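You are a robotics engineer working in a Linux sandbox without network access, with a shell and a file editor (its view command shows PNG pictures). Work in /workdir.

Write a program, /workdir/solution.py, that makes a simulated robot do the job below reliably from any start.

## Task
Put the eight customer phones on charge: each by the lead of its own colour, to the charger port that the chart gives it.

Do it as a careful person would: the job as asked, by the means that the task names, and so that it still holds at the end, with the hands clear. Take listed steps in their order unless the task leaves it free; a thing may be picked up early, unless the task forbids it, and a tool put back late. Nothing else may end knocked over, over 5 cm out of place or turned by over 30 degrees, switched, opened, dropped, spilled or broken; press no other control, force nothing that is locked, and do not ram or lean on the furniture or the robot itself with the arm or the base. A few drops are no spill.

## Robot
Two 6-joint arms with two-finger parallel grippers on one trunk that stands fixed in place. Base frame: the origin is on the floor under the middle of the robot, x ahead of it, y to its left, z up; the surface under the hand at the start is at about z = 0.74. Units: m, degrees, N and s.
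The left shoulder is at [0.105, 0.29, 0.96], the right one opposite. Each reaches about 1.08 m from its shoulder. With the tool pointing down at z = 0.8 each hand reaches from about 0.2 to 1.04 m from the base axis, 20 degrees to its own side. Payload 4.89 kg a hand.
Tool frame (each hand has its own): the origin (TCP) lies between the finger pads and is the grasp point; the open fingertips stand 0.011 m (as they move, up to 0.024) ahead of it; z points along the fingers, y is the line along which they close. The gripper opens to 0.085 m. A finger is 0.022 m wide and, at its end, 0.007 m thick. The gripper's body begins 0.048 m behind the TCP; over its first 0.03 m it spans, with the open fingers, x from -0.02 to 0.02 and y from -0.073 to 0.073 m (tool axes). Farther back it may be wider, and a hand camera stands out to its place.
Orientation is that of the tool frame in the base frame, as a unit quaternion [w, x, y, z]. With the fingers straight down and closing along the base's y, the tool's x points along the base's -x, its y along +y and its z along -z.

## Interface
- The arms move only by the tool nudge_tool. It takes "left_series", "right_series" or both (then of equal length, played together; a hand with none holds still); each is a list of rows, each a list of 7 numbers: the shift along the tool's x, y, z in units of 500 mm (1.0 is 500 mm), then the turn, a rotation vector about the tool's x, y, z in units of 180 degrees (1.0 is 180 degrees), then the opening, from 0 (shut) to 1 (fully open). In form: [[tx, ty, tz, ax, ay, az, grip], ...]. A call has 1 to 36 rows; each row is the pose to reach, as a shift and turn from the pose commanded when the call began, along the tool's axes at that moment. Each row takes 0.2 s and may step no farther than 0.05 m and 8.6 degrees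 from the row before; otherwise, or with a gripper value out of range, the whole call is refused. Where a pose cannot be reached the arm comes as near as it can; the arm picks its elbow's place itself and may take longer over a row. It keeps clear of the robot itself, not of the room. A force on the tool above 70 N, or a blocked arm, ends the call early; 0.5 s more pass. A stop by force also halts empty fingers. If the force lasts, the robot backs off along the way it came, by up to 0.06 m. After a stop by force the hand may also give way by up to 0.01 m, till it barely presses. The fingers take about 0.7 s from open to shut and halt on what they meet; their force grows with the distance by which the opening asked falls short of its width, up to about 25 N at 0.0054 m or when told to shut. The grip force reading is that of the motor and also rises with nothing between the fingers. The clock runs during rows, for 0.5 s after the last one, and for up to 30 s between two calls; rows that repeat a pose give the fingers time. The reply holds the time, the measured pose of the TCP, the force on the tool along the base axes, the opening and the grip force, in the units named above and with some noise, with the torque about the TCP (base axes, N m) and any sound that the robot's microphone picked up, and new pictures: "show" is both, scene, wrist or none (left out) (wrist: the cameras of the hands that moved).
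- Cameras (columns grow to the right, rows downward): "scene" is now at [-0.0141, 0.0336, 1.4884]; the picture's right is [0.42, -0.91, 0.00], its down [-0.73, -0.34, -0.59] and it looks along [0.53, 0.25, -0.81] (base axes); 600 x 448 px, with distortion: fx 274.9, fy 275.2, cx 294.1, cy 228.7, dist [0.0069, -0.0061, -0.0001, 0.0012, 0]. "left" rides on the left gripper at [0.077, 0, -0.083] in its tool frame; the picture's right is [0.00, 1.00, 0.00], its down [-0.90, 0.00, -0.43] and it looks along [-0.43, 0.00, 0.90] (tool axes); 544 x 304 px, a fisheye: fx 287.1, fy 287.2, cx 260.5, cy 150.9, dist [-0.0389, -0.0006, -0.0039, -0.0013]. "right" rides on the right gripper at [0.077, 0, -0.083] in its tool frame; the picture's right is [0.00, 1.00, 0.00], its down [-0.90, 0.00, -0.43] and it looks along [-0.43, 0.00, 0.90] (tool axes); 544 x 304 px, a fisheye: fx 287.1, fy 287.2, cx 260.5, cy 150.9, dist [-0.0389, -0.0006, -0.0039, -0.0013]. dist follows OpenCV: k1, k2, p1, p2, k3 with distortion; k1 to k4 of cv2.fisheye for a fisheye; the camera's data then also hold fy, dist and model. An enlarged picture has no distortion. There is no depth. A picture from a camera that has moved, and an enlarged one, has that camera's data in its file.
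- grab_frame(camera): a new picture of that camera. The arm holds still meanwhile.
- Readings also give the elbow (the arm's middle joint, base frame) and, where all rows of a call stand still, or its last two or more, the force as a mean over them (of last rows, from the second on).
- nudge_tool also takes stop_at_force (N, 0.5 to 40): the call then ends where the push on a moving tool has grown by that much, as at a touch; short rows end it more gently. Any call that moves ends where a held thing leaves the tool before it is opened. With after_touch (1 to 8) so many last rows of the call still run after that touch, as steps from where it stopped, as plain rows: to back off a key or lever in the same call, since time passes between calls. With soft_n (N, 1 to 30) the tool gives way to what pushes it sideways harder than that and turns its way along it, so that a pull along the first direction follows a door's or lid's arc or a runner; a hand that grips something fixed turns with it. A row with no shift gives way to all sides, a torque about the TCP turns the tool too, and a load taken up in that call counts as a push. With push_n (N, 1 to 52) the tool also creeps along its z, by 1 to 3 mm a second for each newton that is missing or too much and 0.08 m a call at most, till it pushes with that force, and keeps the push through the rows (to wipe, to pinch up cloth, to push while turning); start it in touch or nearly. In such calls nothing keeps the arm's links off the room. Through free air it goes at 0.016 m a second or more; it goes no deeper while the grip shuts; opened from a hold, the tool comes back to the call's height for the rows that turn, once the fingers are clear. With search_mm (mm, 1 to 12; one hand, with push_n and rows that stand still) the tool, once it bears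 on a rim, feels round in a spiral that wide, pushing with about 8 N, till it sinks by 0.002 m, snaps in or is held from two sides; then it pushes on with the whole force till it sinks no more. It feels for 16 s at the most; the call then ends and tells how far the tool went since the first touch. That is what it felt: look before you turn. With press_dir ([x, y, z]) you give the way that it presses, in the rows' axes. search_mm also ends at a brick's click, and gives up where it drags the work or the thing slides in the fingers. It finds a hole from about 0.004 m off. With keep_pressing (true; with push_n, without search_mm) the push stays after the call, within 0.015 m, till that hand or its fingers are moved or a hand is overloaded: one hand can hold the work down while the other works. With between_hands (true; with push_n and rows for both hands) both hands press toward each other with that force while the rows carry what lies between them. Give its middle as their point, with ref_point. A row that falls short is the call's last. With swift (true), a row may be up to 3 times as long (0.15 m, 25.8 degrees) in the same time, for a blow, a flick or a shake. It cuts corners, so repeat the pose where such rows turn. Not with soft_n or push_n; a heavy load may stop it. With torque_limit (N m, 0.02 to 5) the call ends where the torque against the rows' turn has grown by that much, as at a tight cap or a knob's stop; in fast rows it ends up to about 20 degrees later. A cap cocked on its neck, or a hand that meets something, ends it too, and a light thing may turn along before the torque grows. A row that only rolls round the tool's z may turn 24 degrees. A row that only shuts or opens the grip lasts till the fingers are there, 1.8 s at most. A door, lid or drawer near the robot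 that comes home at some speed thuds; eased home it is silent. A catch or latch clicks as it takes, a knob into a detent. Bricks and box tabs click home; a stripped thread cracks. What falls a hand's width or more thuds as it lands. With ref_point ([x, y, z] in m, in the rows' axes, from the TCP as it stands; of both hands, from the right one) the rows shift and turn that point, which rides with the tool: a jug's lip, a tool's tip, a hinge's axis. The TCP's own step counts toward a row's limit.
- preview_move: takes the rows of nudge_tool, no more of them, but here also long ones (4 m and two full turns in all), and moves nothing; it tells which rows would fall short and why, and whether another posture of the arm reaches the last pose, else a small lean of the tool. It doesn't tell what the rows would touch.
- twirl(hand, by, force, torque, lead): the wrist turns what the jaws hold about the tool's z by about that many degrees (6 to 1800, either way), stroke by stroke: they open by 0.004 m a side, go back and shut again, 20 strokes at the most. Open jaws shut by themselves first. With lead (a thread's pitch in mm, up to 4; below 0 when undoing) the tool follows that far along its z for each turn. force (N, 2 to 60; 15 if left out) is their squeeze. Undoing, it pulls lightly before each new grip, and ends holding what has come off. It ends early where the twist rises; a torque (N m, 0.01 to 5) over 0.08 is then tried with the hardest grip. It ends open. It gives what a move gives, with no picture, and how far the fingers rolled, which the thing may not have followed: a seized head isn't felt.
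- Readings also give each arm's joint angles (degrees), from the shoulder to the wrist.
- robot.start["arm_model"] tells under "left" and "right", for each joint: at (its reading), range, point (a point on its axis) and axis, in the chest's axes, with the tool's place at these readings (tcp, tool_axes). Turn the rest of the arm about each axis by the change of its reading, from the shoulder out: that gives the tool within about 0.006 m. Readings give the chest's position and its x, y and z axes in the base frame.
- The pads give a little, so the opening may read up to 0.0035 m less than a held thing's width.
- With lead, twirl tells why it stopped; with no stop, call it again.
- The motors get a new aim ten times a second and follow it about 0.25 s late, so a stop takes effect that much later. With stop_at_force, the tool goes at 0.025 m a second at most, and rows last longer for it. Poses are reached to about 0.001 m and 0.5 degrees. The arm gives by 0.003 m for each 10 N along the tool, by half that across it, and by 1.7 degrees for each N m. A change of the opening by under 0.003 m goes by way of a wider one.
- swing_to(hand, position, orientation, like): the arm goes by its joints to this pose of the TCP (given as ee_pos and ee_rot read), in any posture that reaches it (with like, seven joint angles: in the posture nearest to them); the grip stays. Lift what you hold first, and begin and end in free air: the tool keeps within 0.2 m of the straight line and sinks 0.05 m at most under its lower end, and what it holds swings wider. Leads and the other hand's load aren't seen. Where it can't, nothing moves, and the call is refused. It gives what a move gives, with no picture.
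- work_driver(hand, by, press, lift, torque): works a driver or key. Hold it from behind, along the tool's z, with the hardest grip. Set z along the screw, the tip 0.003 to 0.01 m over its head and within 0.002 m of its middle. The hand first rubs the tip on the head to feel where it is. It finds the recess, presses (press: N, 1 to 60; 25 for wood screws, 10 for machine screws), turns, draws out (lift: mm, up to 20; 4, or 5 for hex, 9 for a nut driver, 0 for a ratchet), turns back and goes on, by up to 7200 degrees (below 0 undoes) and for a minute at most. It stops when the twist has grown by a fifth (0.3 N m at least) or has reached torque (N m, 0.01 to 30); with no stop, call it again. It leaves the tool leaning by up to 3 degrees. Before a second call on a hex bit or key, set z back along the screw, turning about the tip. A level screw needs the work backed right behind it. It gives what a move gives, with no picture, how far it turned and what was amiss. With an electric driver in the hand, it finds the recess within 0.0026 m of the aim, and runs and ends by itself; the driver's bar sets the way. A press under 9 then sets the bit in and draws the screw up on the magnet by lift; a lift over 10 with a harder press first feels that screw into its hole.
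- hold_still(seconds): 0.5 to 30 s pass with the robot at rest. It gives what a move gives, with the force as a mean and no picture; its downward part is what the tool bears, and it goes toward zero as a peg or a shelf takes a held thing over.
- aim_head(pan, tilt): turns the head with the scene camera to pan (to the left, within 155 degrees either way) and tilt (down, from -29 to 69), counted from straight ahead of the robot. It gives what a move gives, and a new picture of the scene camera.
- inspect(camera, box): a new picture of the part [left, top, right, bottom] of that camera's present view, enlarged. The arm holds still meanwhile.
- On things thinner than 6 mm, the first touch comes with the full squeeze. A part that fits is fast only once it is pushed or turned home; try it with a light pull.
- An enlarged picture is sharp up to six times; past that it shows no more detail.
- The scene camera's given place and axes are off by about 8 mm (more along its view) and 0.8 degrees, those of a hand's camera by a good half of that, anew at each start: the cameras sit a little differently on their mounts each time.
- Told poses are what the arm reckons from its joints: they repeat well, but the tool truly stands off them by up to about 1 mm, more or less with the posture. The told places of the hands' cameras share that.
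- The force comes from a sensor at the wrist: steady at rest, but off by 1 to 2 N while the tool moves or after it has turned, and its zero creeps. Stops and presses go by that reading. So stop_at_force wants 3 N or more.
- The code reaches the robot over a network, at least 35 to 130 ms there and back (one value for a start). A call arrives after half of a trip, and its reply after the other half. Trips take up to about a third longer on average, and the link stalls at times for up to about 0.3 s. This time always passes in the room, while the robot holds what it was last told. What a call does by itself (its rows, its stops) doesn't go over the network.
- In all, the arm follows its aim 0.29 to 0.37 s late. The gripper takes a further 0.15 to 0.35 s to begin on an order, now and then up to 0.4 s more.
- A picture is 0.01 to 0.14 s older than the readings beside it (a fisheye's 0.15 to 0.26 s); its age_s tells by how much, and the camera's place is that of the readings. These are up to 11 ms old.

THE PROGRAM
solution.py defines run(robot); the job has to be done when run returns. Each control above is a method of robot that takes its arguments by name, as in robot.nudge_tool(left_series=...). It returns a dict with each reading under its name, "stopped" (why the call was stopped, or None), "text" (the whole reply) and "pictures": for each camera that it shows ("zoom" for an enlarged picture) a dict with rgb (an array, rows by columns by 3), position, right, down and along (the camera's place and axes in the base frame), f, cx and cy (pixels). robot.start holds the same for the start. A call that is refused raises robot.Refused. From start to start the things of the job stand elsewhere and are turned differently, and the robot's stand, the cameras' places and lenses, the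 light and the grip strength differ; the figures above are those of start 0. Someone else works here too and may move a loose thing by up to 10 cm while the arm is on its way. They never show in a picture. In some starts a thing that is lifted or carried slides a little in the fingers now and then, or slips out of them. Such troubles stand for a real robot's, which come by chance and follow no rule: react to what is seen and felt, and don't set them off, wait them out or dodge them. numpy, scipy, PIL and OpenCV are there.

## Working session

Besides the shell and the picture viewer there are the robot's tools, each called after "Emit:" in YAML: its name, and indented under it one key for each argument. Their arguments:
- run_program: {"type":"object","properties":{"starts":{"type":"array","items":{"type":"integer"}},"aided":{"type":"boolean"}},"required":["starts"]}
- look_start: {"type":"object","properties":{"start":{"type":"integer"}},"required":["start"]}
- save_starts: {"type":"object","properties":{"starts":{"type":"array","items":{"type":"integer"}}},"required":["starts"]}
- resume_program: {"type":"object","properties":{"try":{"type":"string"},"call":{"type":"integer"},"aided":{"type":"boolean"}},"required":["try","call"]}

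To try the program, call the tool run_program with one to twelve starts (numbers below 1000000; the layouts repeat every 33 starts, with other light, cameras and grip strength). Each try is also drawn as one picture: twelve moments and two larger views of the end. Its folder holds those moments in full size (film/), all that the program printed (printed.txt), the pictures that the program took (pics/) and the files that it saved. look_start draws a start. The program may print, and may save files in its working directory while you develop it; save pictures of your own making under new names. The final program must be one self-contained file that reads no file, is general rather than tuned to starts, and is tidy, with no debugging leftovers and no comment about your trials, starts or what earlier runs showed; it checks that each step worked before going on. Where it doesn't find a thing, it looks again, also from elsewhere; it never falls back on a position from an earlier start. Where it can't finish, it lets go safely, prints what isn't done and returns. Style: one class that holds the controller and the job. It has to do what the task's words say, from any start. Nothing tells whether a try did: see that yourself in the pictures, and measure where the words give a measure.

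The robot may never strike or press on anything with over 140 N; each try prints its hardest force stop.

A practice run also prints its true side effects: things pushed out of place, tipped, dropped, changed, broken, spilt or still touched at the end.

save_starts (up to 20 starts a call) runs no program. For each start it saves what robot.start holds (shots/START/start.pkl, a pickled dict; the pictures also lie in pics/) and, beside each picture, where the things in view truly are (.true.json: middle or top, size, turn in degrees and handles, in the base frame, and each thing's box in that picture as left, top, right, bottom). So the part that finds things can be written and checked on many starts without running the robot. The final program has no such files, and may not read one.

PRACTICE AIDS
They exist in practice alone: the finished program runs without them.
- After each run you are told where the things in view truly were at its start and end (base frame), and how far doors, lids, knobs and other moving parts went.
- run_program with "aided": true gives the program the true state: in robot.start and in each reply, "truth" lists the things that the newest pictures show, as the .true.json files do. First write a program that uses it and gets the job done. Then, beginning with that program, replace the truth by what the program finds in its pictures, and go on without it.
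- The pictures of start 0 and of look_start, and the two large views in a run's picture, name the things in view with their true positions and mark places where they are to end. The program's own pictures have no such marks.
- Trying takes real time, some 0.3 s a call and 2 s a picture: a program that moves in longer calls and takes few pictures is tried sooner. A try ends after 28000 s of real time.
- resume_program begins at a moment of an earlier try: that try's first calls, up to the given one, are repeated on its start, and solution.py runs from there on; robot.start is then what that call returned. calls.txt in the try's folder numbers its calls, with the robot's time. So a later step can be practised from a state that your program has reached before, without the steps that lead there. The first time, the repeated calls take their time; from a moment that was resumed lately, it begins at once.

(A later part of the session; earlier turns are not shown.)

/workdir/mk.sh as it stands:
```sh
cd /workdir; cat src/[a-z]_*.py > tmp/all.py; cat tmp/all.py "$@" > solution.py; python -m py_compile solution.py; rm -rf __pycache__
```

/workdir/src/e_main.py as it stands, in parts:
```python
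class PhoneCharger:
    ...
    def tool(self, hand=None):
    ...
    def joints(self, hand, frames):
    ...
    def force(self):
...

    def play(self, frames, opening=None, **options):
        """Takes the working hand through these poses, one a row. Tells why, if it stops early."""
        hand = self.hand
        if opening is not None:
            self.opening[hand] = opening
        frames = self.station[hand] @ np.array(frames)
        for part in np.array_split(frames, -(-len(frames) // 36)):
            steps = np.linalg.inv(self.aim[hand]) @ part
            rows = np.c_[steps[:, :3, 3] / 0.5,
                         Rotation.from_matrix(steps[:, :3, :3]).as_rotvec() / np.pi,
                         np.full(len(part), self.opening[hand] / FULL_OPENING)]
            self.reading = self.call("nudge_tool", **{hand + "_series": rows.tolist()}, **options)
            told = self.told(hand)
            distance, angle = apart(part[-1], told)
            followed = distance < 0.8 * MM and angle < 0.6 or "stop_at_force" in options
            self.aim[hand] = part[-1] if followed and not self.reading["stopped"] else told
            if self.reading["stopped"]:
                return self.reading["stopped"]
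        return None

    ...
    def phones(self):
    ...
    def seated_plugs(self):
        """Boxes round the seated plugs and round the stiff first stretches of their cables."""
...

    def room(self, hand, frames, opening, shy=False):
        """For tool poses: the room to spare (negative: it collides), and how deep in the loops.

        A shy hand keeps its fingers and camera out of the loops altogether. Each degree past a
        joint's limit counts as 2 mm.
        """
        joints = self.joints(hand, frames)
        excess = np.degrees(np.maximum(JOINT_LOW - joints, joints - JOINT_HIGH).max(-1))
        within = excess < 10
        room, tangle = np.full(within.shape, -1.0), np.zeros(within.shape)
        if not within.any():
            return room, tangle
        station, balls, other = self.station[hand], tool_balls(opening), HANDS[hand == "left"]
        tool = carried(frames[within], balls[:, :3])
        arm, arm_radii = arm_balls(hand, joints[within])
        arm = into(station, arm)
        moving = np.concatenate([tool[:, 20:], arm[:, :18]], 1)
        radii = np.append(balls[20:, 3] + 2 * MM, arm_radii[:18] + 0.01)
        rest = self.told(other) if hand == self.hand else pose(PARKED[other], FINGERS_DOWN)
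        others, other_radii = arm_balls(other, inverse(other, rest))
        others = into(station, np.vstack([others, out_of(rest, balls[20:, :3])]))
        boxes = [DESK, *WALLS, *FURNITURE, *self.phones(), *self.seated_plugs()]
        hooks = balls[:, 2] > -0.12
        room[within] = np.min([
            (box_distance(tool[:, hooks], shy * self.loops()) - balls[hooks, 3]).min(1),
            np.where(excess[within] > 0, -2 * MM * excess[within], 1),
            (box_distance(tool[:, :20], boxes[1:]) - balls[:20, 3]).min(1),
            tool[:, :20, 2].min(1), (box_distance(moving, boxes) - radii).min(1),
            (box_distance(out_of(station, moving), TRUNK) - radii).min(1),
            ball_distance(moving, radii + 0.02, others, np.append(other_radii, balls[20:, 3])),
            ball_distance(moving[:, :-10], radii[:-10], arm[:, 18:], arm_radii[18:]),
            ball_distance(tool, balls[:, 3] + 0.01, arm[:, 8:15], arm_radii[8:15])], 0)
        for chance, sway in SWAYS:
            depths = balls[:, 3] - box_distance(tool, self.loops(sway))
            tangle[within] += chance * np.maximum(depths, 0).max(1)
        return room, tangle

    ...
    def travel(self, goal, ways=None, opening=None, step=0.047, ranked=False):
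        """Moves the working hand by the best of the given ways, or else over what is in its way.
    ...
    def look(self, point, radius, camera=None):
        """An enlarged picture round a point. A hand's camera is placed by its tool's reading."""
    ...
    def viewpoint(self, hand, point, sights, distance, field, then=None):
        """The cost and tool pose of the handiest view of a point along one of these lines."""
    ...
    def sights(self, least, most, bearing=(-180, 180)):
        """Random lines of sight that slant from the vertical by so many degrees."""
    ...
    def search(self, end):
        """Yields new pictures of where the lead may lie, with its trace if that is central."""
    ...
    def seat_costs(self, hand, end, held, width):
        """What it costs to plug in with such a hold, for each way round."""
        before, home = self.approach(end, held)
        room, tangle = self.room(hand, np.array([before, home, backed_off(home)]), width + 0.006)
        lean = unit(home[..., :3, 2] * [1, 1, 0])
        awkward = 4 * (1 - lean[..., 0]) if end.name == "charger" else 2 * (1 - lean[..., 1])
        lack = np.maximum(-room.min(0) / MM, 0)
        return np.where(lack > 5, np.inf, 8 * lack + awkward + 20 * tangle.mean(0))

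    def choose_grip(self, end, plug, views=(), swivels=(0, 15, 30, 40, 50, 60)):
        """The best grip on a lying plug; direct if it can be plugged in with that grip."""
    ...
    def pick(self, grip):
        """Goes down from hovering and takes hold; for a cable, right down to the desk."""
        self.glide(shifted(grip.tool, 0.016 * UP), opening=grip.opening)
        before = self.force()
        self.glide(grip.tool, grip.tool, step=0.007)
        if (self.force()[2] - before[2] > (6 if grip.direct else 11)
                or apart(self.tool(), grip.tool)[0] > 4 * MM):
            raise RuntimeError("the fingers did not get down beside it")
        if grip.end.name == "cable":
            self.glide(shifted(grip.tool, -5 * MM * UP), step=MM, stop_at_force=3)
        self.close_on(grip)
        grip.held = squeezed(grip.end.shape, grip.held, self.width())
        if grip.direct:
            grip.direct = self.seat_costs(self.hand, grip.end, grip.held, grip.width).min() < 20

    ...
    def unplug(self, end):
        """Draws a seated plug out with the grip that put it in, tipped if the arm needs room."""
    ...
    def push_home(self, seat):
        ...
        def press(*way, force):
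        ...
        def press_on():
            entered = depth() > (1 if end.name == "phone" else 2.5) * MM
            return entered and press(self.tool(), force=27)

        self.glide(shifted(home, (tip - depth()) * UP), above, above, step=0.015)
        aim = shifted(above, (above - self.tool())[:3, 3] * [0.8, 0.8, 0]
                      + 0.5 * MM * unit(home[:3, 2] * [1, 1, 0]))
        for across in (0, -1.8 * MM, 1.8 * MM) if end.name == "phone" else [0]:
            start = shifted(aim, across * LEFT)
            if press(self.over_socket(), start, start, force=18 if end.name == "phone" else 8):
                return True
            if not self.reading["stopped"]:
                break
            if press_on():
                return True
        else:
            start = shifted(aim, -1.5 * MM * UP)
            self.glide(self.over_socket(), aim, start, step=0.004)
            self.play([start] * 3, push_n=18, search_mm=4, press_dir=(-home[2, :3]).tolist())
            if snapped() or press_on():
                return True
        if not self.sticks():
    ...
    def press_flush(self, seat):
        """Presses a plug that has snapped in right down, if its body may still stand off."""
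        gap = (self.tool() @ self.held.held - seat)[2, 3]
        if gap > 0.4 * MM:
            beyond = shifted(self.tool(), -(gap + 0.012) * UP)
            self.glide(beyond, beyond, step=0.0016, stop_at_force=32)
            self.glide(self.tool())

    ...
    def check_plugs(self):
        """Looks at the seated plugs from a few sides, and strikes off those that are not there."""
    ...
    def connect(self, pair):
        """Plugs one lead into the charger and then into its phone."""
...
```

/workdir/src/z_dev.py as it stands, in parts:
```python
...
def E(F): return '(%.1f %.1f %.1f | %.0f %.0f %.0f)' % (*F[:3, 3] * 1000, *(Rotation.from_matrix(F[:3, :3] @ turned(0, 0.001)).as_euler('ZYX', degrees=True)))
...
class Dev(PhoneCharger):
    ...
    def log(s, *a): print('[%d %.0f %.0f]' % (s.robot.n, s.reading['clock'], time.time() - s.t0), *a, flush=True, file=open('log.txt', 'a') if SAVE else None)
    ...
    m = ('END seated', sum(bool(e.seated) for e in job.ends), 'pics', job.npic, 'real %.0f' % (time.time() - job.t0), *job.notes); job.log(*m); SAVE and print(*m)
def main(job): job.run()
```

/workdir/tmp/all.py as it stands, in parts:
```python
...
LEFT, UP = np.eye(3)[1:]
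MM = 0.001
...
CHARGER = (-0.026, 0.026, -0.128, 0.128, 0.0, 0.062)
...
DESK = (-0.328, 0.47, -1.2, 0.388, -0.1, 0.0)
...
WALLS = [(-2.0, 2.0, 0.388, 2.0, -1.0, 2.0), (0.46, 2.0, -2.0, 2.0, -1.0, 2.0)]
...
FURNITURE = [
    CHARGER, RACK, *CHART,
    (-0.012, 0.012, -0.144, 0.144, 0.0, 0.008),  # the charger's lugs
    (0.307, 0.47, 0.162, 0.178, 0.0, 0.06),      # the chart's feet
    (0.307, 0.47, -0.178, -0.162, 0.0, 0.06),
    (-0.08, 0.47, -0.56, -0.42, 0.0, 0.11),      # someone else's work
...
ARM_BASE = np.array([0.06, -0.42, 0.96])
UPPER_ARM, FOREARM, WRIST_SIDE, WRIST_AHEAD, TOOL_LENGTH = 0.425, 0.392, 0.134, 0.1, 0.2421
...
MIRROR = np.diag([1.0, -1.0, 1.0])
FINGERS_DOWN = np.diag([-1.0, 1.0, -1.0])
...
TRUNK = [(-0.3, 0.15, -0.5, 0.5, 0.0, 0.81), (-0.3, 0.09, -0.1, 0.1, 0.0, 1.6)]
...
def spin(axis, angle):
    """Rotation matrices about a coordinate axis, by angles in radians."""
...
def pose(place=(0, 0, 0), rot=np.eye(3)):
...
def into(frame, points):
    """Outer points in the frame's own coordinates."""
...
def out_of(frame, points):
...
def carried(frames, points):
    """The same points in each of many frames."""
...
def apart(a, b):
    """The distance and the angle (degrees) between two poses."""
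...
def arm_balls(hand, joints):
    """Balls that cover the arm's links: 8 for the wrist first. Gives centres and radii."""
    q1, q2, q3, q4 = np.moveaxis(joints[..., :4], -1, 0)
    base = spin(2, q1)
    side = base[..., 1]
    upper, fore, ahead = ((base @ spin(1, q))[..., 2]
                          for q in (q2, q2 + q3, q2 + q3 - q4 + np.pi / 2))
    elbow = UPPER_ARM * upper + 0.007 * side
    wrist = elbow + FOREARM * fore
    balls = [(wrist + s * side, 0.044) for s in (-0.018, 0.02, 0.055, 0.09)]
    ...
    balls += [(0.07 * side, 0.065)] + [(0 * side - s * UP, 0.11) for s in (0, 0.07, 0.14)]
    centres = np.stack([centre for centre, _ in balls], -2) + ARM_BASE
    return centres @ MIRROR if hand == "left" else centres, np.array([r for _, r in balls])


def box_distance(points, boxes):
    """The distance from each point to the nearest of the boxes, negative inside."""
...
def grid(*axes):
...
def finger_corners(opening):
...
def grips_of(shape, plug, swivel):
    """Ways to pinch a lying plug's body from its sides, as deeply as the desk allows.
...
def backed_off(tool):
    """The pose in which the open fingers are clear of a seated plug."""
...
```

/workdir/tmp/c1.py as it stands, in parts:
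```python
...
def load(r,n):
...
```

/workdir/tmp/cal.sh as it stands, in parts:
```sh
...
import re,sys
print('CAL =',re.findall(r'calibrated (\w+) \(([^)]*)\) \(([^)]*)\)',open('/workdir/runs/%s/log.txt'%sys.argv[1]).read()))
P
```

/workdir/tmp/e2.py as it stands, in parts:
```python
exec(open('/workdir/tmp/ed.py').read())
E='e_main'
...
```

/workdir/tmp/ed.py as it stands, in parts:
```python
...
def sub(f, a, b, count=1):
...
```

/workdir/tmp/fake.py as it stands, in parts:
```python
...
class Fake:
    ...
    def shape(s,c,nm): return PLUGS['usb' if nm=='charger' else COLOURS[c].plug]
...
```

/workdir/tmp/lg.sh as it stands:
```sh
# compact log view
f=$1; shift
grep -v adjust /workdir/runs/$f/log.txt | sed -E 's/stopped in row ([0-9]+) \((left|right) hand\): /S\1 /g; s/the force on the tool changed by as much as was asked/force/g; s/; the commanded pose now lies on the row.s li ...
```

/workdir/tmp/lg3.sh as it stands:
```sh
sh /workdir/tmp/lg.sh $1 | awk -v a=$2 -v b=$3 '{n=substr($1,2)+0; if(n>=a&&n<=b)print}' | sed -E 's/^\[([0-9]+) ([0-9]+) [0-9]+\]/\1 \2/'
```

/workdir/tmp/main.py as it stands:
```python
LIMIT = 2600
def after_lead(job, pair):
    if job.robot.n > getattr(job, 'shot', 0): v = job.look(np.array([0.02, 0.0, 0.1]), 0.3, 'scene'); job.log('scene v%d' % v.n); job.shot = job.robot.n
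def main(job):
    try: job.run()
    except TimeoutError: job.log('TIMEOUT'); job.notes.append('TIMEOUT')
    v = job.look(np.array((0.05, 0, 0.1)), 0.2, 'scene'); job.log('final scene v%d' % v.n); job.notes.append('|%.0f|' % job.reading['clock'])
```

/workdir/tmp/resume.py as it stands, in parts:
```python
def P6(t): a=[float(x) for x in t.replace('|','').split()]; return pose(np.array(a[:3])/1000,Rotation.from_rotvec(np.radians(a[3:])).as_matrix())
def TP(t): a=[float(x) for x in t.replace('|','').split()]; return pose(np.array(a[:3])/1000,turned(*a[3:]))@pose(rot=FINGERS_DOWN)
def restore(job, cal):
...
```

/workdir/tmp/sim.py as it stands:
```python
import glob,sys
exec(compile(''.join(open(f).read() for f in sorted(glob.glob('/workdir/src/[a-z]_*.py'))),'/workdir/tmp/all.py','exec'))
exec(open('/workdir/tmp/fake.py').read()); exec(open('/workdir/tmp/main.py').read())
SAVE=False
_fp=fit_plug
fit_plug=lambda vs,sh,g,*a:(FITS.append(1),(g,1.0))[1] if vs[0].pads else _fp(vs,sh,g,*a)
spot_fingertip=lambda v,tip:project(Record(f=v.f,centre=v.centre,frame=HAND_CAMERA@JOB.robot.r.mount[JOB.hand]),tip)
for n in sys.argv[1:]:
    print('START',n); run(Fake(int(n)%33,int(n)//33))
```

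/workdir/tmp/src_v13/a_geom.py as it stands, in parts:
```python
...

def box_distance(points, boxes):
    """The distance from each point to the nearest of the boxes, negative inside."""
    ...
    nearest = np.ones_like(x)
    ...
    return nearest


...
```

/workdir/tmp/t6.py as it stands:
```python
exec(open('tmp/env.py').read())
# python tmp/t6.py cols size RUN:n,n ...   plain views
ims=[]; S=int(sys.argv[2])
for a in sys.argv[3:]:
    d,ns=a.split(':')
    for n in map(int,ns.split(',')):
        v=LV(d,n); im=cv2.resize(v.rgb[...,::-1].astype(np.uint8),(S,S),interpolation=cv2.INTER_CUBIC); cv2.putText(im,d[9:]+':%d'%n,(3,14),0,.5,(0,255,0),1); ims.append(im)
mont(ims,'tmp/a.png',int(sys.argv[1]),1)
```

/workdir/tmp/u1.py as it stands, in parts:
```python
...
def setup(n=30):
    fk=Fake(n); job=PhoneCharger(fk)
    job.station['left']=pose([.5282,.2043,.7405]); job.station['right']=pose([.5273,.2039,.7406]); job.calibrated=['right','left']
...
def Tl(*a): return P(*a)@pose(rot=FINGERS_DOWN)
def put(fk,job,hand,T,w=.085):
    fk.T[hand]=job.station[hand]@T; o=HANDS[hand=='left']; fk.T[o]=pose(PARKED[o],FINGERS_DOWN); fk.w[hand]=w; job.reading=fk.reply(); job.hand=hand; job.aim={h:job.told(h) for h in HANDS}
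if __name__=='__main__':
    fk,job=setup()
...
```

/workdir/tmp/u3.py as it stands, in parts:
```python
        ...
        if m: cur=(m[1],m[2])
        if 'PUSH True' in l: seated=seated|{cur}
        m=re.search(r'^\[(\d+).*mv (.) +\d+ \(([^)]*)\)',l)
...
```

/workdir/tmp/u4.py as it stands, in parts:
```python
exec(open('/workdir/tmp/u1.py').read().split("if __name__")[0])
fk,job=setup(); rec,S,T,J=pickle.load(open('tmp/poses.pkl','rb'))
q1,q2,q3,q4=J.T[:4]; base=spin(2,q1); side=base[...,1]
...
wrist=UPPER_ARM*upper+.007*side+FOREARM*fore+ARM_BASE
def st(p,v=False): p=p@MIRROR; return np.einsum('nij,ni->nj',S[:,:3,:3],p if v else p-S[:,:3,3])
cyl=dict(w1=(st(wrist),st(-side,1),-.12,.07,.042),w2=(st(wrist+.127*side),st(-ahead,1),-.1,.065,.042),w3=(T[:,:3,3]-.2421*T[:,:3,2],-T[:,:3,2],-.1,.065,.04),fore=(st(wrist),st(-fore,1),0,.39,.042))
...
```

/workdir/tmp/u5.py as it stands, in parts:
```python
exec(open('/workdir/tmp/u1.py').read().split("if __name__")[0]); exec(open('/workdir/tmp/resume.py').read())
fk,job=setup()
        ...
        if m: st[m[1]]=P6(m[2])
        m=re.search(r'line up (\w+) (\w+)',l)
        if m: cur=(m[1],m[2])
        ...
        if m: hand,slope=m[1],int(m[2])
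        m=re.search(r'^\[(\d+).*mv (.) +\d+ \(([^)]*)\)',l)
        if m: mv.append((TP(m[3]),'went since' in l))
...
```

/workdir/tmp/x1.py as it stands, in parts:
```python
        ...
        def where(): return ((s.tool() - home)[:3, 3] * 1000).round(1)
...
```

```bash
cd /workdir; cat > tmp/e1.py <<'EOF'
exec(open('/workdir/tmp/ed.py').read())
sub('a_geom','''    """Balls that cover the arm's links: 8 for the wrist first. Gives centres and radii."""''',
'''    """Centres and radii of balls that cover the arm, 8 for the wrist first; the wrist's rims."""''')
sub('a_geom','''    centres = np.stack([centre for centre, _ in balls], -2) + ARM_BASE
    return centres @ MIRROR if hand == "left" else centres, np.array([r for _, r in balls])
''','''    caps = ((wrist - 0.067 * side, ahead), (wrist - 0.04 * (side + fore), ahead),
            (wrist + 0.127 * side - 0.066 * ahead, side))
    across, mirror = np.cross(side, ahead), MIRROR if hand == "left" else np.eye(3)
    rims = [middle + 0.042 * (np.cos(angle) * across + np.sin(angle) * axis)
            for (middle, axis), angle in product(caps, np.radians(range(0, 360, 30)))]
    centres, radii = zip(*balls)
    centres, rims = ((np.stack(points, -2) + ARM_BASE) @ mirror for points in (centres, rims))
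    return centres, np.array(radii), rims
''')
sub('e_main','def room(self, hand, frames, opening, shy=False):','def room(self, hand, frames, opening, shy=False, sag=0.0):')
sub('e_main','''        joint's limit counts as 2 mm.
''','''        joint's limit counts as 2 mm. The wrist needs room to sag where the hand is to press.
''')
sub('e_main','''        arm, arm_radii = arm_balls(hand, joints[within])
        arm = into(station, arm)
''','''        arm, arm_radii, rims = arm_balls(hand, joints[within])
        arm, rims = into(station, arm), into(station, rims) - sag * UP
''')
sub('e_main','others, other_radii = arm_balls','others, other_radii, _ = arm_balls')
sub('e_main','''        boxes = [DESK, *WALLS, *FURNITURE, *self.phones(), *self.seated_plugs()]
        hooks = balls[:, 2] > -0.12
''','''        below = [DESK, *FURNITURE, *self.phones(), *self.seated_plugs()]
        boxes, hooks = below + WALLS, balls[:, 2] > -0.12
''')
sub('e_main','''            (box_distance(out_of(station, moving), TRUNK) - radii).min(1),
''','''            box_distance(rims, below).min(1) - 0.012,
            (box_distance(out_of(station, moving), TRUNK) - radii).min(1),
''')
sub('e_main','''        room, tangle = self.room(hand, np.array([before, home, backed_off(home)]), width + 0.006)
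''','''        stages = np.array([before, home, backed_off(home)])
        room, tangle = self.room(hand, stages, width + 0.006, sag=0.014)
''')
sub('e_main','''    def play(self, frames''','''    def arm_touches(self):
        return "leant on" in self.reading["text"]

    def play(self, frames''')
sub('e_main','''        if (self.force()[2] - before[2] > (6 if grip.direct else 11)
''','''        if (self.force()[2] - before[2] > (6 if grip.direct else 11) or self.arm_touches()
''')
sub('e_main','''            if not self.reading["stopped"]:
                break
''','''            if not self.reading["stopped"] or self.arm_touches():
                break
''')
sub('e_main','''        if gap > 0.4 * MM:''','''        if gap > 0.4 * MM and not self.arm_touches():''')
sub('e_main','''            return entered and press(self.tool(), force=27)''','''            return entered and not self.arm_touches() and press(self.tool(), force=27)''')
EOF
python tmp/e1.py; awk 'length>100' src/[a-y]_*.py; cat > tmp/u6.py <<'EOF'
exec(open('/workdir/tmp/u1.py').read().split("if __name__")[0])
fk,job=setup(); rec,S,T,J=pickle.load(open('tmp/poses.pkl','rb'))
for k,r in enumerate(rec):
    if r[2]:
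        job.station['left']=S[k]
        for e in job.ends: e.seated=(e.colour,e.name) in r[5]
        put(fk,job,'left',T[k]); print(r[0],r[1],'%.0f'%(job.room('left',T[k][None],.02)[0][0]*1000),end=' | ')
print()
fk,job=setup()
for e in job.ends[:3]: e.seated=True
put(fk,job,'left',Tl(201.3,58.6,295.5,115,19,-12)); g=Tl(-23.1,105.1,84.8,-1,-53,0); e=job.ends[2]
e.seated=Record(tool=g,held=np.linalg.inv(g)@e.seats[0],hand='left',width=.017,end=e)
try: job.unplug(e)
except RuntimeError as x: print(x)
print(E(job.tool()@pose(rot=FINGERS_DOWN)), [round(1000*carried(t,finger_corners(.017))[:,2].min(),1) for t in (g,job.tool())])
EOF
python tmp/u6.py; timeout 500 python tmp/sim.py 8 > tmp/o.txt; tail -2 tmp/o.txt; grep -c Traceback tmp/o.txt
```

```text
017_start183 497 17 | 017_start183 498 5 | 017_start183 499 3 | 017_start183 500 33 | 018_start240 318 -10 | 018_start240 319 -10 | 018_start240 320 -9 | 021_start265 433 -4 | 021_start265 434 -3 | 021_start265 435 -1 | 021_start265 436 1 | 021_start270 642 -10 | 021_start272 547 -1 | 021_start272 548 -1 | 023_start283 356 -9 | 023_start283 357 11 | 027_start385 452 -1 | 027_start385 453 -2 | 027_start385 454 -0 | 027_start385 455 0 | 027_start385 456 24 | 027_start391 587 -6 | 027_start391 588 -9 | 027_start391 589 -9 | 
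the fingers did not close on it
(-19.8 105.3 89.9 | -1 -41 0) [np.float64(62.1), np.float64(65.2)]
[447 780 87] final scene v127
[447 780 87] END seated 16 pics 127 real 87 lay:reph lay:grph lay:orph lay:piph |780|
0
```

```bash
cd /workdir; grep calibrated runs/027_start385/log.txt; python - <<'EOF'
import re
def cal(r): return repr([(m[1],m[2],m[3]) for m in re.finditer(r'calibrated (\w+) \(([^)]*)\) \(([^)]*)\)',open(f'/workdir/runs/{r}/log.txt').read())])
base=open('/workdir/tmp/resume.py').read()
open('/workdir/tmp/r385.py','w').write(base+f'''
def main(job):
    print(job.reading['left_joint angles'], job.reading['left_elbow'])
    restore(job, {cal('027_start385')})
    for e in job.ends[:14]: e.seated = True
    p = np.array([0.11, -0.12, 0.16]); job.look(p, 0.12, 'scene'); job.hand = 'right'
    for b in (45, 70, 95):
        c, f = job.viewpoint('right', p, job.sights(70, 88, (b - 12, b + 12)), 0.36, (0.15, 0.4))
        if np.isfinite(c):
            with suppress(RuntimeError): job.travel(f); job.look(p, 0.1)
''')
open('/workdir/tmp/r390.py','w').write(base+f'''
def main(job):
    restore(job, {cal('027_start390')})
    for e in job.ends[:6]: e.seated = True
    e = job.ends[5]
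    for b in (60, 100, 20):
        c, f = job.viewpoint('left', e.socket, job.sights(45, 58, (b - 12, b + 12)), 0.24, (0.15, 0.4))
        if np.isfinite(c):
            with suppress(RuntimeError): job.travel(f, opening=0.085); job.look(e.socket, 0.02)
    print([t for t in job.robot.grab_frame(camera='left').get('truth', []) if 'yellow' in str(t)])
    g = TP('127.5 38.5 148.8 | 144 -51 -1'); e.seated = Record(tool=g, held=np.linalg.inv(g) @ e.seats[0], hand='left', width=0.0104, end=e)
    job.unplug(e)
''')
open('/workdir/tmp/r360.py','w').write(base+f'''
def main(job):
    restore(job, {cal('027_start360')})
    for e in job.ends[:3]: e.seated = True
    e = job.ends[2]; g = TP('-23.1 105.1 84.8 | -1 -53 0')
    grip = [x for x in grips_of(e.shape, pose([0, 0, 0.0045]), 0) if x.slope == 42 and x.side == 1][0]
    seat = min(e.seats, key=lambda s: apart(g @ grip.held, s)[1])
    e.seated = Record(**{{**vars(grip), 'tool': g, 'held': np.linalg.inv(g) @ seat}}, hand='left', end=e, direct=True)
    job.ends[3].near = np.array([-0.1, 0.03, 0]); job.connect((e, e.other)); job.check_plugs()
''')
EOF
sh mk.sh tmp/r385.py
```

```text
[20 28 60] calibrated right (627.9 203.8 740.8 | 0.0 0.0 -0.1) (1.1 -2.0 -10.7 | 0.1 0.4 0.1)
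[37 50 108] calibrated left (627.9 204.2 740.4 | 0.0 0.0 -0.0) (-3.5 -2.0 2.9 | -0.3 -0.5 -0.0)
```

Emit:
resume_program:
  try: "027_start385"
  call: 452

```text
start 385: the program ran to its end; ended at 900 s after 8 calls; force stops 0; side effects: wj pink phone is still touched; wj purple lead is still touched; picture: runs/028_start385/film.png
truly, at the start (base frame, m): red lead middle [0.807, 0.411, 0.746]; red charger plug middle [0.841, 0.318, 0.744], turned 29.0 degrees; red phone plug middle [0.874, 0.337, 0.744], turned -168.0 degrees; blue lead middle [0.851, 0.475, 0.742]; blue charger plug middle [0.785, 0.398, 0.744], turned -30.0 degrees; blue phone plug middle [0.818, 0.38, 0.744], turned 63.0 degrees; yellow lead middle [0.626, 0.48, 0.742]; yellow charger plug middle [0.606, 0.381, 0.744], turned 0.0 degrees; yellow phone plug middle [0.644, 0.379, 0.745], turned -43.0 degrees; green lead middle [0.553, 0.442, 0.742]; green charger plug middle [0.501, 0.355, 0.744], turned -20.0 degrees; green phone plug middle [0.537, 0.342, 0.744], turned 73.0 degrees; white lead middle [0.59, -0.14, 0.743]; white charger plug middle [0.559, -0.044, 0.744], turned 7.0 degrees; white phone plug middle [0.597, -0.04, 0.745], turned -83.0 degrees; orange lead middle [0.596, -0.019, 0.742]
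truly, at the end (base frame, m): red lead middle [0.702, 0.3, 0.88]; red charger plug middle [0.628, 0.279, 0.814], turned -90.0 degrees; red phone plug middle [0.738, 0.325, 0.893], turned -94.0 degrees; blue lead middle [0.723, 0.308, 0.885]; blue charger plug middle [0.628, 0.309, 0.814], turned -91.0 degrees; yellow lead middle [0.702, 0.268, 0.885]; yellow charger plug middle [0.629, 0.22, 0.814], turned -90.0 degrees; yellow phone plug middle [0.738, 0.254, 0.873], turned -14.0 degrees; green lead middle [0.678, 0.233, 0.871]; green charger plug middle [0.628, 0.249, 0.814], turned -90.0 degrees; green phone plug middle [0.739, 0.222, 0.894], turned -88.0 degrees; white lead middle [0.686, 0.185, 0.879]; white charger plug middle [0.628, 0.13, 0.814], turned 90.0 degrees; white phone plug middle [0.738, 0.187, 0.897], turned -92.0 degrees; orange lead middle [0.663, 0.181, 0.877]; orange charger plug middle [0.628, 0.189, 0.814], turned 89.0 degrees
[27.5, 85.3, 0.0, 13.2, 116.0, 120.6, -121.8] [0.4321, 0.2179, 0.994]
END seated 14 pics 3 real 29
```

```bash
cd /workdir; python tmp/t6.py 3 544 028_start385:1,2,3
```

```text
(no output)
```

View /workdir/tmp/a.png

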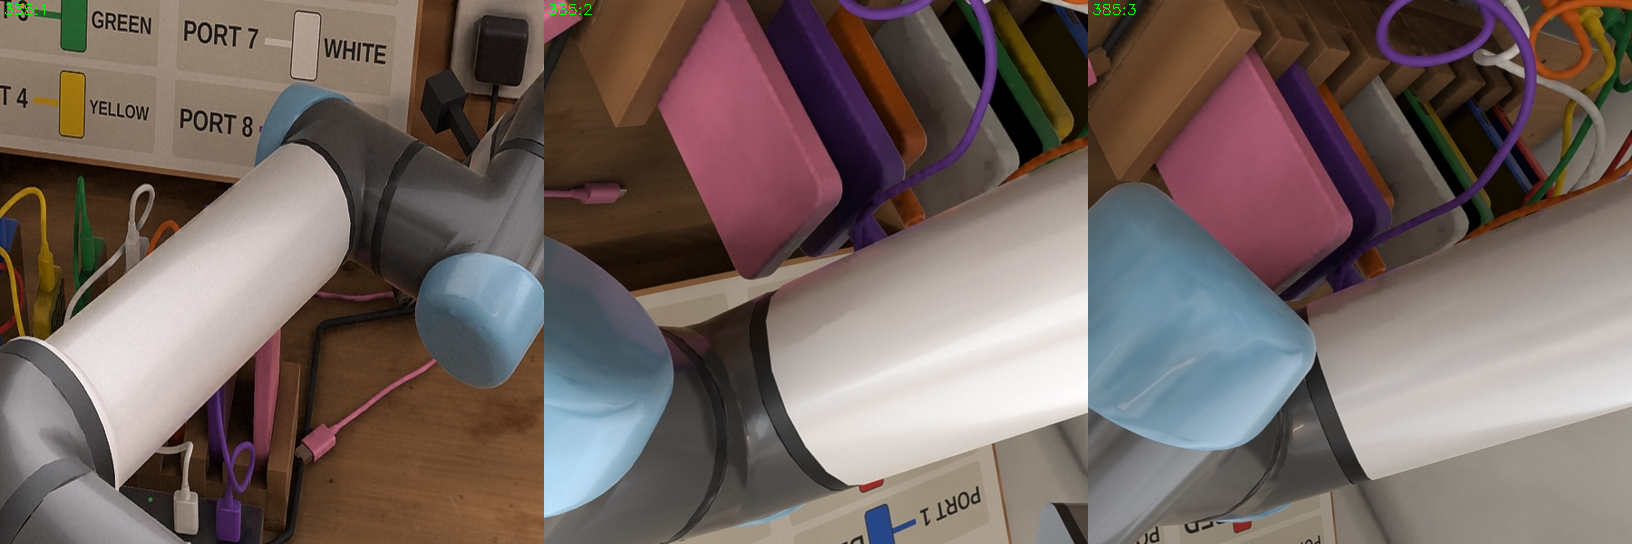

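```bash
cd /workdir; cat > tmp/u7.py <<'EOF'
exec(open('/workdir/tmp/u1.py').read().split("if __name__")[0])
fk,job=setup(); rec,S,T,J=pickle.load(open('tmp/poses.pkl','rb'))
q1,q2,q3,q4=J.T[:4]; base=spin(2,q1); side=base[...,1]
upper,fore,ahead=((base@spin(1,q))[...,2] for q in (q2,q2+q3,q2+q3-q4+np.pi/2))
wrist=UPPER_ARM*upper+.007*side+FOREARM*fore+ARM_BASE
def st(p,v=False): p=p@MIRROR; return np.einsum('nij,ni->nj',S[:,:3,:3],p if v else p-S[:,:3,3])
W=st(wrist); AX=np.stack([st(-side,1),st(-fore,1),st(np.cross(side,fore),1)],1)
pts={}
def edge(b): return grid(np.linspace(b[0],b[1],int((b[1]-b[0])/.004)+2),np.linspace(b[2],b[3],int((b[3]-b[2])/.003)+2),[b[5]])
pts['CHARGER']=(None,edge(CHARGER)); pts['DESK']=(None,edge((-.32,0,-.3,.3,0,0))[::3])
for i,b in enumerate(job.phones()): pts['ph%d'%i]=(None,edge(b))
for e in job.ends:
    e.seated=True; b=job.seated_plugs()[0]; e.seated=None; pts[e.colour+e.name]=((e.colour,e.name),np.vstack([edge(b),e.socket+(e.shape.length+.01)*UP]))
allp=cKDTree(np.vstack([p for _,p in pts.values()])); ok=~np.isnan(W).any(1)
near=np.where(ok&(np.minimum(allp.query(np.nan_to_num(W+.03*AX[:,0]))[0],allp.query(np.nan_to_num(W+.1*AX[:,1]))[0])<.095))[0]; out=[]
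L,A0,A1,B=[float(x)/1000 for x in sys.argv[1:5]]
for k in near:
    best=(9,)
    for b,(key,P) in pts.items():
        if key is None or key in rec[k][5]:
            c=(P-W[k])@AX[k].T; g=np.stack([np.maximum(c[:,0]-L,-.06-c[:,0]),np.maximum(-A0-c[:,1],c[:,1]-A1),abs(c[:,2])-B],1); d=np.linalg.norm(np.maximum(g,0),axis=1)+np.minimum(g.max(1),0); i=d.argmin(); best=min(best,(d[i],b,str((c[i]*1000).round())))
    out.append((*best,k))
seen=set()
for d,b,c,k in sorted(out):
    r=rec[k]; key=(r[0],r[1]//12,r[2])
    if key in seen: continue
    seen.add(key)
    if len(seen)<22 or r[2]: print(r[0],r[1],'LEAN'*r[2],'%.1f'%(d*1000),b,c)
EOF
python tmp/u7.py 70 42 42 42
```

```text
027_start391 590  -4.7 purplecharger [ 62. -37. -22.]
027_start391 588 LEAN -4.1 purplecharger [ 62. -38. -22.]
021_start265 433 LEAN -3.2 purplecharger [ 66. -37. -39.]
013_start105 746  0.2 whitecharger [ 63. -42. -32.]
023_start283 356 LEAN 0.2 orangecharger [ 69. -42. -10.]
018_start223 442  0.4 ph7 [70. -3. 42.]
021_start265 437  1.2 purplecharger [ 70. -43. -21.]
027_start391 587 LEAN 2.7 purplecharger [ 61. -45. -20.]
013_start105 730  2.8 whitecharger [ 60. -45. -40.]
013_start105 743  3.1 whitecharger [ 59. -45. -35.]
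017_start223 388  5.5 ph7 [73. -0. 47.]
013_start105 762  7.2 whitecharger [ 63. -49. -32.]
023_start283 355  7.8 orangecharger [ 73. -49.  -9.]
012_start21 502  8.0 ph7 [ 78. -26.   8.]
026_start350 384  9.7 purplecharger [ 77. -49. -16.]
026_start350 383  9.8 purplecharger [ 77. -49. -16.]
027_start385 454 LEAN 9.9 ph7 [36. 10. 52.]
027_start391 586  10.1 purplecharger [ 62. -52. -14.]
017_start183 499 LEAN 10.3 purplephone [ 13. -32.  52.]
021_start272 550  10.6 redcharger [ 71. -52. -46.]
013_start124 548  11.1 ph7 [76. -5. 52.]
021_start272 547 LEAN 11.4 CHARGER [ 71. -53. -28.]
018_start240 318 LEAN 23.9 DESK [  3. -66.  44.]
021_start270 642 LEAN 29.9 DESK [ 70. -71. -47.]
027_start385 456 LEAN 31.2 purplephone [66. 53. 71.]
```

```bash
cd /workdir; cat > tmp/e1.py <<'EOF'
exec(open('/workdir/tmp/ed.py').read())
sub('a_geom','''    """Centres and radii of balls that cover the arm, 8 for the wrist first; the wrist's rims."""''',
'''    """Centres and radii of balls that cover the arm.

    8 stand for the wrist, 7 the forearm, 3 the elbow, 10 the upper arm, the rest the wrist's caps.
    """''')
s=open('/workdir/src/a_geom.py').read(); a=s.index('    caps = (('); b=s.index('def box_distance')
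s=s[:a]+'''    balls += [(wrist - 0.022 * side, 0.053)]
    across = np.cross(side, ahead)
    caps = (wrist - 0.068 * side, ahead), (wrist + 0.127 * side - 0.066 * ahead, side)
    balls += [(middle + 0.042 * (np.cos(angle) * across + np.sin(angle) * axis), 2 * MM)
              for (middle, axis), angle in product(caps, np.radians(range(0, 360, 30)))]
    centres = np.stack([centre for centre, _ in balls], -2) + ARM_BASE
    return centres @ MIRROR if hand == "left" else centres, np.array([r for _, r in balls])


'''+s[b:]
open('/workdir/src/a_geom.py','w').write(s)
sub('e_main','''        arm, arm_radii, rims = arm_balls(hand, joints[within])
        arm, rims = into(station, arm), into(station, rims) - sag * UP
''','''        arm, arm_radii = arm_balls(hand, joints[within])
        arm = into(station, arm)
''')
sub('e_main','others, other_radii, _ = arm_balls','others, other_radii = arm_balls')
sub('e_main','''            box_distance(rims, below).min(1) - 0.012,
''','''            (box_distance(arm[:, 28:] - sag * UP, below) - arm_radii[28:] - 0.01).min(1),
''')
sub('e_main','arm[:, 18:], arm_radii[18:])','arm[:, 18:28], arm_radii[18:28])')
EOF
python tmp/e1.py; awk 'length>100' src/[a-y]_*.py; python tmp/u6.py
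cat > tmp/u8.py <<'EOF'
exec(open('/workdir/tmp/u1.py').read().split("if __name__")[0]); exec(open('/workdir/tmp/resume.py').read())
# grips chosen for logged plug poses, new model against v13
old={}; exec(''.join(open(f).read() for f in sorted(glob.glob('/workdir/tmp/src_v13/[a-y]_*.py'))),old)
fk,job=setup(); from collections import Counter; C=Counter()
oj=old['PhoneCharger'](fk); oj.__dict__=job.__dict__
for f in sorted(glob.glob('runs/02[67]_*/log.txt')):
    for e in job.ends: e.seated=None
    for l in open(f):
        m=re.search(r'calibrated (\w+) \(([^)]*)\)',l)
        if m: job.station[m[1]]=P6(m[2])
        m=re.search(r'line up (\w+) (\w+)',l)
        if m: e=[e for e in job.ends if (e.colour,e.name)==(m[1],m[2])][0]
        m=re.search(r'mv (.) +\d+ \(([^)]*)\)',l)
        if m: last=({'l':'left','r':'right'}[m[1]],TP(m[2]))
        m=re.search(r'measured .*\(([^)]*)\)',l)
        if m: plug=TP(m[1])@pose(rot=FINGERS_DOWN)
        if re.search(r'GRIP (charger|phone)',l):
            put(fk,job,*last); a,b=[j.choose_grip(e,plug) for j in (oj,job)]; t=lambda g:g and (g.hand[0],'direct' if g.direct else 'lay')
            C[e.name,bool(e.other.seated),t(a),t(b)]+=1
        if 'PUSH True' in l: e.seated=True
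for k,v in sorted(C.items(),key=str): print(k,v)
EOF
time python tmp/u8.py
```

```text
017_start183 497 8 | 017_start183 498 -4 | 017_start183 499 -5 | 017_start183 500 33 | 018_start240 318 -10 | 018_start240 319 -10 | 018_start240 320 -9 | 021_start265 433 -5 | 021_start265 434 -4 | 021_start265 435 -1 | 021_start265 436 1 | 021_start270 642 -10 | 021_start272 547 -1 | 021_start272 548 -1 | 023_start283 356 -10 | 023_start283 357 11 | 027_start385 452 -8 | 027_start385 453 -8 | 027_start385 454 -8 | 027_start385 455 -4 | 027_start385 456 30 | 027_start391 587 -6 | 027_start391 588 -9 | 027_start391 589 -9 | 
the fingers did not close on it
(-19.8 105.3 89.9 | -1 -41 0) [np.float64(62.1), np.float64(65.2)]
('charger', False, ('l', 'direct'), ('l', 'direct')) 187
('charger', False, ('l', 'direct'), ('l', 'lay')) 6
('charger', False, ('l', 'direct'), ('r', 'direct')) 1
('charger', False, ('l', 'lay'), ('l', 'lay')) 106
('charger', False, ('r', 'direct'), ('r', 'direct')) 1
('charger', False, ('r', 'lay'), ('r', 'lay')) 2
('phone', False, ('l', 'lay'), ('l', 'lay')) 17
('phone', True, ('l', 'direct'), ('l', 'direct')) 200
('phone', True, ('l', 'lay'), ('l', 'lay')) 36
('phone', True, ('r', 'direct'), ('r', 'direct')) 1
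real	1m0.092s
user	0m57.377s
sys	0m2.399s
```

```bash
cd /workdir; sh mk.sh tmp/r360.py
```

```text
(no output)
```

Emit:
resume_program:
  try: "027_start360"
  call: 147

```text
start 360: the program ran to its end; ended at 392 s after 65 calls; force stops 0; side effects: none; picture: runs/029_start360/film.png
truly, at the start (base frame, m): red lead middle [0.752, 0.443, 0.742]; red charger plug middle [0.725, 0.345, 0.744], turned -4.0 degrees; red phone plug middle [0.763, 0.343, 0.744], turned 87.0 degrees; blue lead middle [0.646, 0.531, 0.742]; blue charger plug middle [0.621, 0.433, 0.744], turned -1.0 degrees; blue phone plug middle [0.659, 0.433, 0.744], turned 90.0 degrees; yellow lead middle [0.566, 0.53, 0.744]; yellow charger plug middle [0.552, 0.43, 0.744], turned 3.0 degrees; yellow phone plug middle [0.59, 0.431, 0.745], turned -15.0 degrees; green lead middle [0.515, 0.534, 0.742]; green charger plug middle [0.455, 0.453, 0.744], turned -25.0 degrees; green phone plug middle [0.49, 0.437, 0.744], turned 71.0 degrees; white lead middle [0.533, -0.113, 0.743]; white charger plug middle [0.48, -0.027, 0.745], turned 20.0 degrees; white phone plug middle [0.516, -0.014, 0.744], turned 137.0 degrees; orange lead middle [0.478, -0.013, 0.742]
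truly, at the end (base frame, m): red lead middle [0.624, 0.313, 0.877]; red charger plug middle [0.528, 0.278, 0.814], turned -89.0 degrees; red phone plug middle [0.638, 0.323, 0.893], turned 93.0 degrees; blue lead middle [0.572, 0.265, 0.867]; blue charger plug middle [0.528, 0.309, 0.814], turned -89.0 degrees; blue phone plug middle [0.639, 0.289, 0.897], turned -87.0 degrees; yellow lead middle [0.566, 0.53, 0.744]; yellow charger plug middle [0.552, 0.43, 0.744], turned 3.0 degrees; yellow phone plug middle [0.59, 0.431, 0.745], turned -15.0 degrees; green lead middle [0.515, 0.534, 0.742]; green charger plug middle [0.455, 0.453, 0.744], turned -25.0 degrees; green phone plug middle [0.49, 0.437, 0.744], turned 71.0 degrees; white lead middle [0.533, -0.113, 0.743]; white charger plug middle [0.48, -0.027, 0.745], turned 20.0 degrees; white phone plug middle [0.516, -0.014, 0.744], turned 137.0 degrees; orange lead middle [0.478, -0.013, 0.742]
END seated 4 pics 15 real 306 UNPLUG:blch
```

```bash
cd /workdir; sh mk.sh tmp/r390.py
```

```text
(no output)
```

Emit:
resume_program:
  try: "027_start390"
  call: 196

```text
start 390: the program ran to its end; ended at 420 s after 19 calls; force stops 0; side effects: wj yellow lead b is still touched; wj yellow lead is still touched; picture: runs/030_start390/film.png
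truly, at the start (base frame, m): red lead middle [0.82, 0.531, 0.743]; red charger plug middle [0.814, 0.43, 0.744], turned 6.0 degrees; red phone plug middle [0.846, 0.436, 0.744], turned 36.0 degrees; blue lead middle [0.781, 0.536, 0.743]; blue charger plug middle [0.735, 0.447, 0.744], turned -19.0 degrees; blue phone plug middle [0.764, 0.439, 0.744], turned -109.0 degrees; yellow lead middle [0.671, 0.541, 0.742]; yellow charger plug middle [0.631, 0.448, 0.744], turned -13.0 degrees; yellow phone plug middle [0.668, 0.439, 0.745], turned -55.0 degrees; green lead middle [0.482, 0.56, 0.742]; green charger plug middle [0.458, 0.462, 0.744], turned -3.0 degrees; green phone plug middle [0.496, 0.461, 0.744], turned 90.0 degrees; white lead middle [0.437, 0.054, 0.742]; white charger plug middle [0.399, 0.148, 0.744], turned 11.0 degrees; white phone plug middle [0.436, 0.155, 0.744], turned 93.0 degrees; orange lead middle [0.572, -0.05, 0.742]
truly, at the end (base frame, m): red lead middle [0.675, 0.363, 0.874]; red charger plug middle [0.578, 0.329, 0.814], turned -91.0 degrees; red phone plug middle [0.688, 0.373, 0.893], turned 92.0 degrees; blue lead middle [0.671, 0.322, 0.872]; blue charger plug middle [0.578, 0.359, 0.814], turned 90.0 degrees; blue phone plug middle [0.688, 0.339, 0.897], turned 89.0 degrees; yellow lead middle [0.664, 0.306, 0.922]; yellow charger plug middle [0.582, 0.27, 0.815], turned -89.0 degrees; yellow phone plug middle [0.687, 0.307, 0.934], turned 67.0 degrees; green lead middle [0.482, 0.56, 0.742]; green charger plug middle [0.458, 0.462, 0.744], turned -3.0 degrees; green phone plug middle [0.496, 0.46, 0.744], turned 86.0 degrees; white lead middle [0.437, 0.054, 0.742]; white charger plug middle [0.399, 0.148, 0.744],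 turned 11.0 degrees; white phone plug middle [0.436, 0.155, 0.744], turned 93.0 degrees; orange lead middle [0.572, -0.05, 0.742]
[]
END seated 5 pics 3 real 79 UNPLUG:yeph
```

```bash
cd /workdir; python tmp/t6.py 3 544 030_start390:1,2,3; cut -c1-220 runs/030_start390/log.txt; sh tmp/lg3.sh 027_start390 168 178 | cut -c1-200
```

```text
[4 395 8]   mv l 17 (66.7 -30.0 253.4 | 49 -40 42) err [ 0.9 -0.3  0.2] F [ 0.7 -0.2 -0.6] w 85.3 
[6 398 13]   mv l 9 (168.4 -28.4 248.3 | 70 -41 21) err [-0.1 -0.  -0.3] F [-0.1  0.1 -0.9] w 85.3 
[8 401 19]   mv l 12 (39.2 56.8 265.5 | 27 -34 12) err [ 0.2  0.2 -0.1] F [ 0.8 -0.2 -1.9] w 85.3 
[10 401 21] UNPLUG
[11 407 27]   mv l 25 (152.3 19.9 173.8 | 144 -51 -1) err [ 0.1  0.2 -0.2] F [-0.1  0.2  0.2] w 16.5 
[12 409 31]   mv l 5 (127.4 38.5 149.4 | 144 -51 -1) err [-0.1 -0.   0.6] F [ 0.6 -0.5  0.7] w 16.5 
[13 410 37]   mv l 1 (127.4 38.2 148.9 | 144 -51 -1) err [-0.1 -0.3  0.1] F [-0.8 -0.2  1.9] w 10.4 
[14 412 46]   mv l 7 (127.2 39.0 148.7 | 144 -51 -1) err [-0.2 -8.2 -0.2] F [-0.3 -1.5  0.1] w 10.4 stopped in row 5 (left hand): the force on the tool changed by as much as was asked; the commanded pose now lies on the 
[15 414 55]   mv l 6 (126.9 40.7 161.8 | 144 -51 -1) err [-0.3  0.2  0.1] F [-0.3  0.  -0.5] w 10.4 heard: pop
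[16 416 65]   mv l 9 (127.2 29.7 159.2 | 144 -51 -1) err [-0.2  0.5 -0. ] F [-0.5  0.5  0.4] w 10.4 
[17 418 72]   mv l 6 (127.2 28.8 172.7 | 144 -51 -1) err [0.  0.6 0.5] F [-0.5  0.1  0. ] w 10.4 
[18 419 76]   mv l 3 (127.3 38.3 171.1 | 144 -51 -1) err [-0.1  0.1 -0.1] F [-0.9 -0.4  0.5] w 10.4 
[19 420 79]   mv l 2 (126.7 38.1 207.9 | 144 -51 -1) err [-0.8 -0.4 -0.9] F [-2.8 -1.4 -2.7] w 10.4 
[19 420 79] END seated 5 pics 3 real 79 UNPLUG:yeph
168 330 mv l 3 (-212.9 -73.1 64.8 | 61 47 -0) err [ 0.3 -0.3 0. ] F [-3.9 0.1 -1. ] w 16.8 
170 339 mv l 39 (-45.9 13.8 118.6 | 1 -42 -0) err [-0.9 -0.3 -1. ] F [-0.5 0.4 -1.5] w 16.8 
171 339 hold v56 (-0.2 0.1 0.3 | -1.0 -2.2 0.6) 0.96 0.96 n1
172 341 mv l 5 (-21.2 15.3 99.9 | -1 -44 1) err [-0.5 0.5 -0.2] F [-0.2 0.3 -1.4] w 16.8 
173 344 mv l 16 (-20.5 14.5 93.3 | -1 -45 1) err [-0.7 0.1 12.2] F [ 0.3 -0.2 0.1] w 16.8 S12 force
174 347 mv l 13 (-20.2 14.7 86.8 | -0 -45 1) err [ 0.3 0.2 12.4] F [ 1.1 -0.4 2.4] w 16.8 heard: snap S13 force
174 347 PUSH True calls 3 (1.6 0.1 -0.8 | -0.2 0.7 0.1)
175 349 mv l 1 (-20.6 15.4 86.5 | -0 -44 1) err [-0.4 0.7 -0.3] F [0.9 0.8 2.7] w 24.1 
176 350 mv l 2 (-48.1 14.4 114.6 | -1 -45 0) err [ 0.3 0.1 -0.5] F [-0.2 -0.2 -0.2] w 24.1 
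177 352 mv l 5 (-109.3 8.9 165.5 | -10 -50 12) err [0.3 0.1 0. ] F [0.7 0.1 0. ] w 24.1 
178 356 mv l 16 (-154.4 -65.5 301.3 | -75 15 11) err [-0. -0.2 -0.1] F [ 0.5 -0.2 -1.2] w 85.3 
```

View /workdir/tmp/a.png

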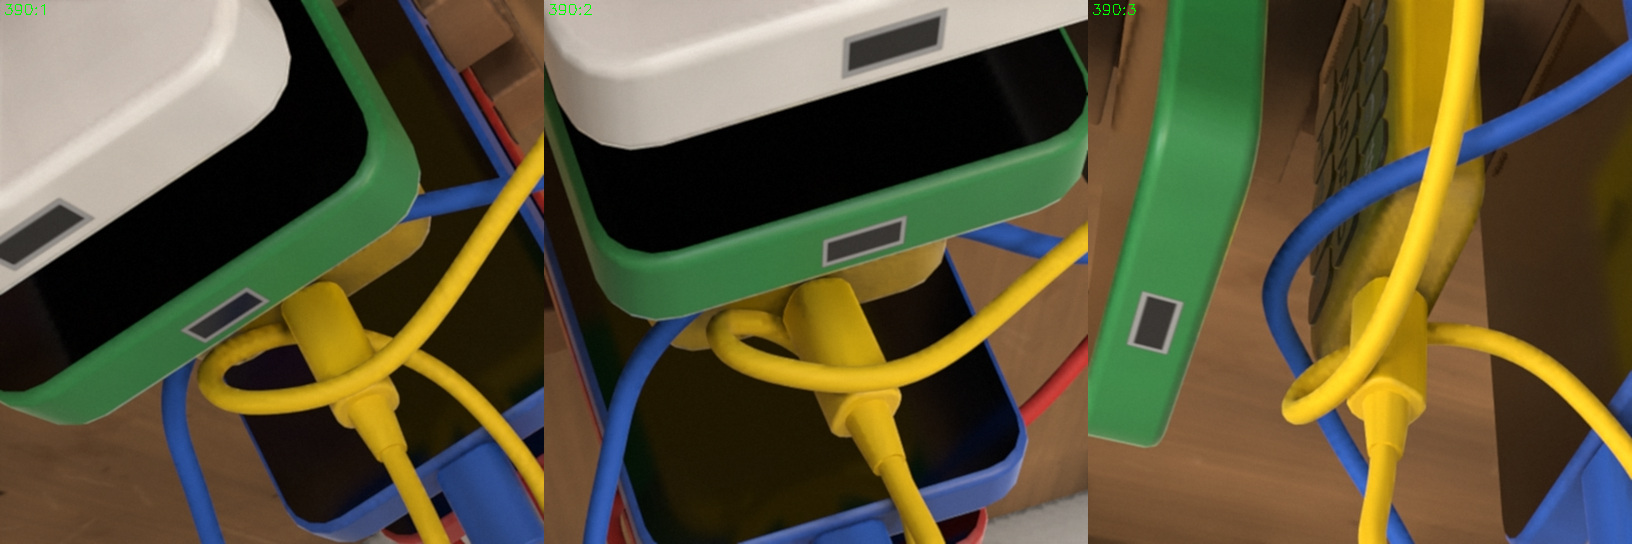

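```bash
cd /workdir; timeout 500 python tmp/sim.py 8 > tmp/o.txt; tail -1 tmp/o.txt; grep -c Traceback tmp/o.txt; mkdir -p tmp/src_v14; cp src/*.py tmp/src_v14/; sh mk.sh tmp/main.py
```

```text
[447 780 66] END seated 16 pics 127 real 66 lay:reph lay:grph lay:orph lay:piph |780|
0
```

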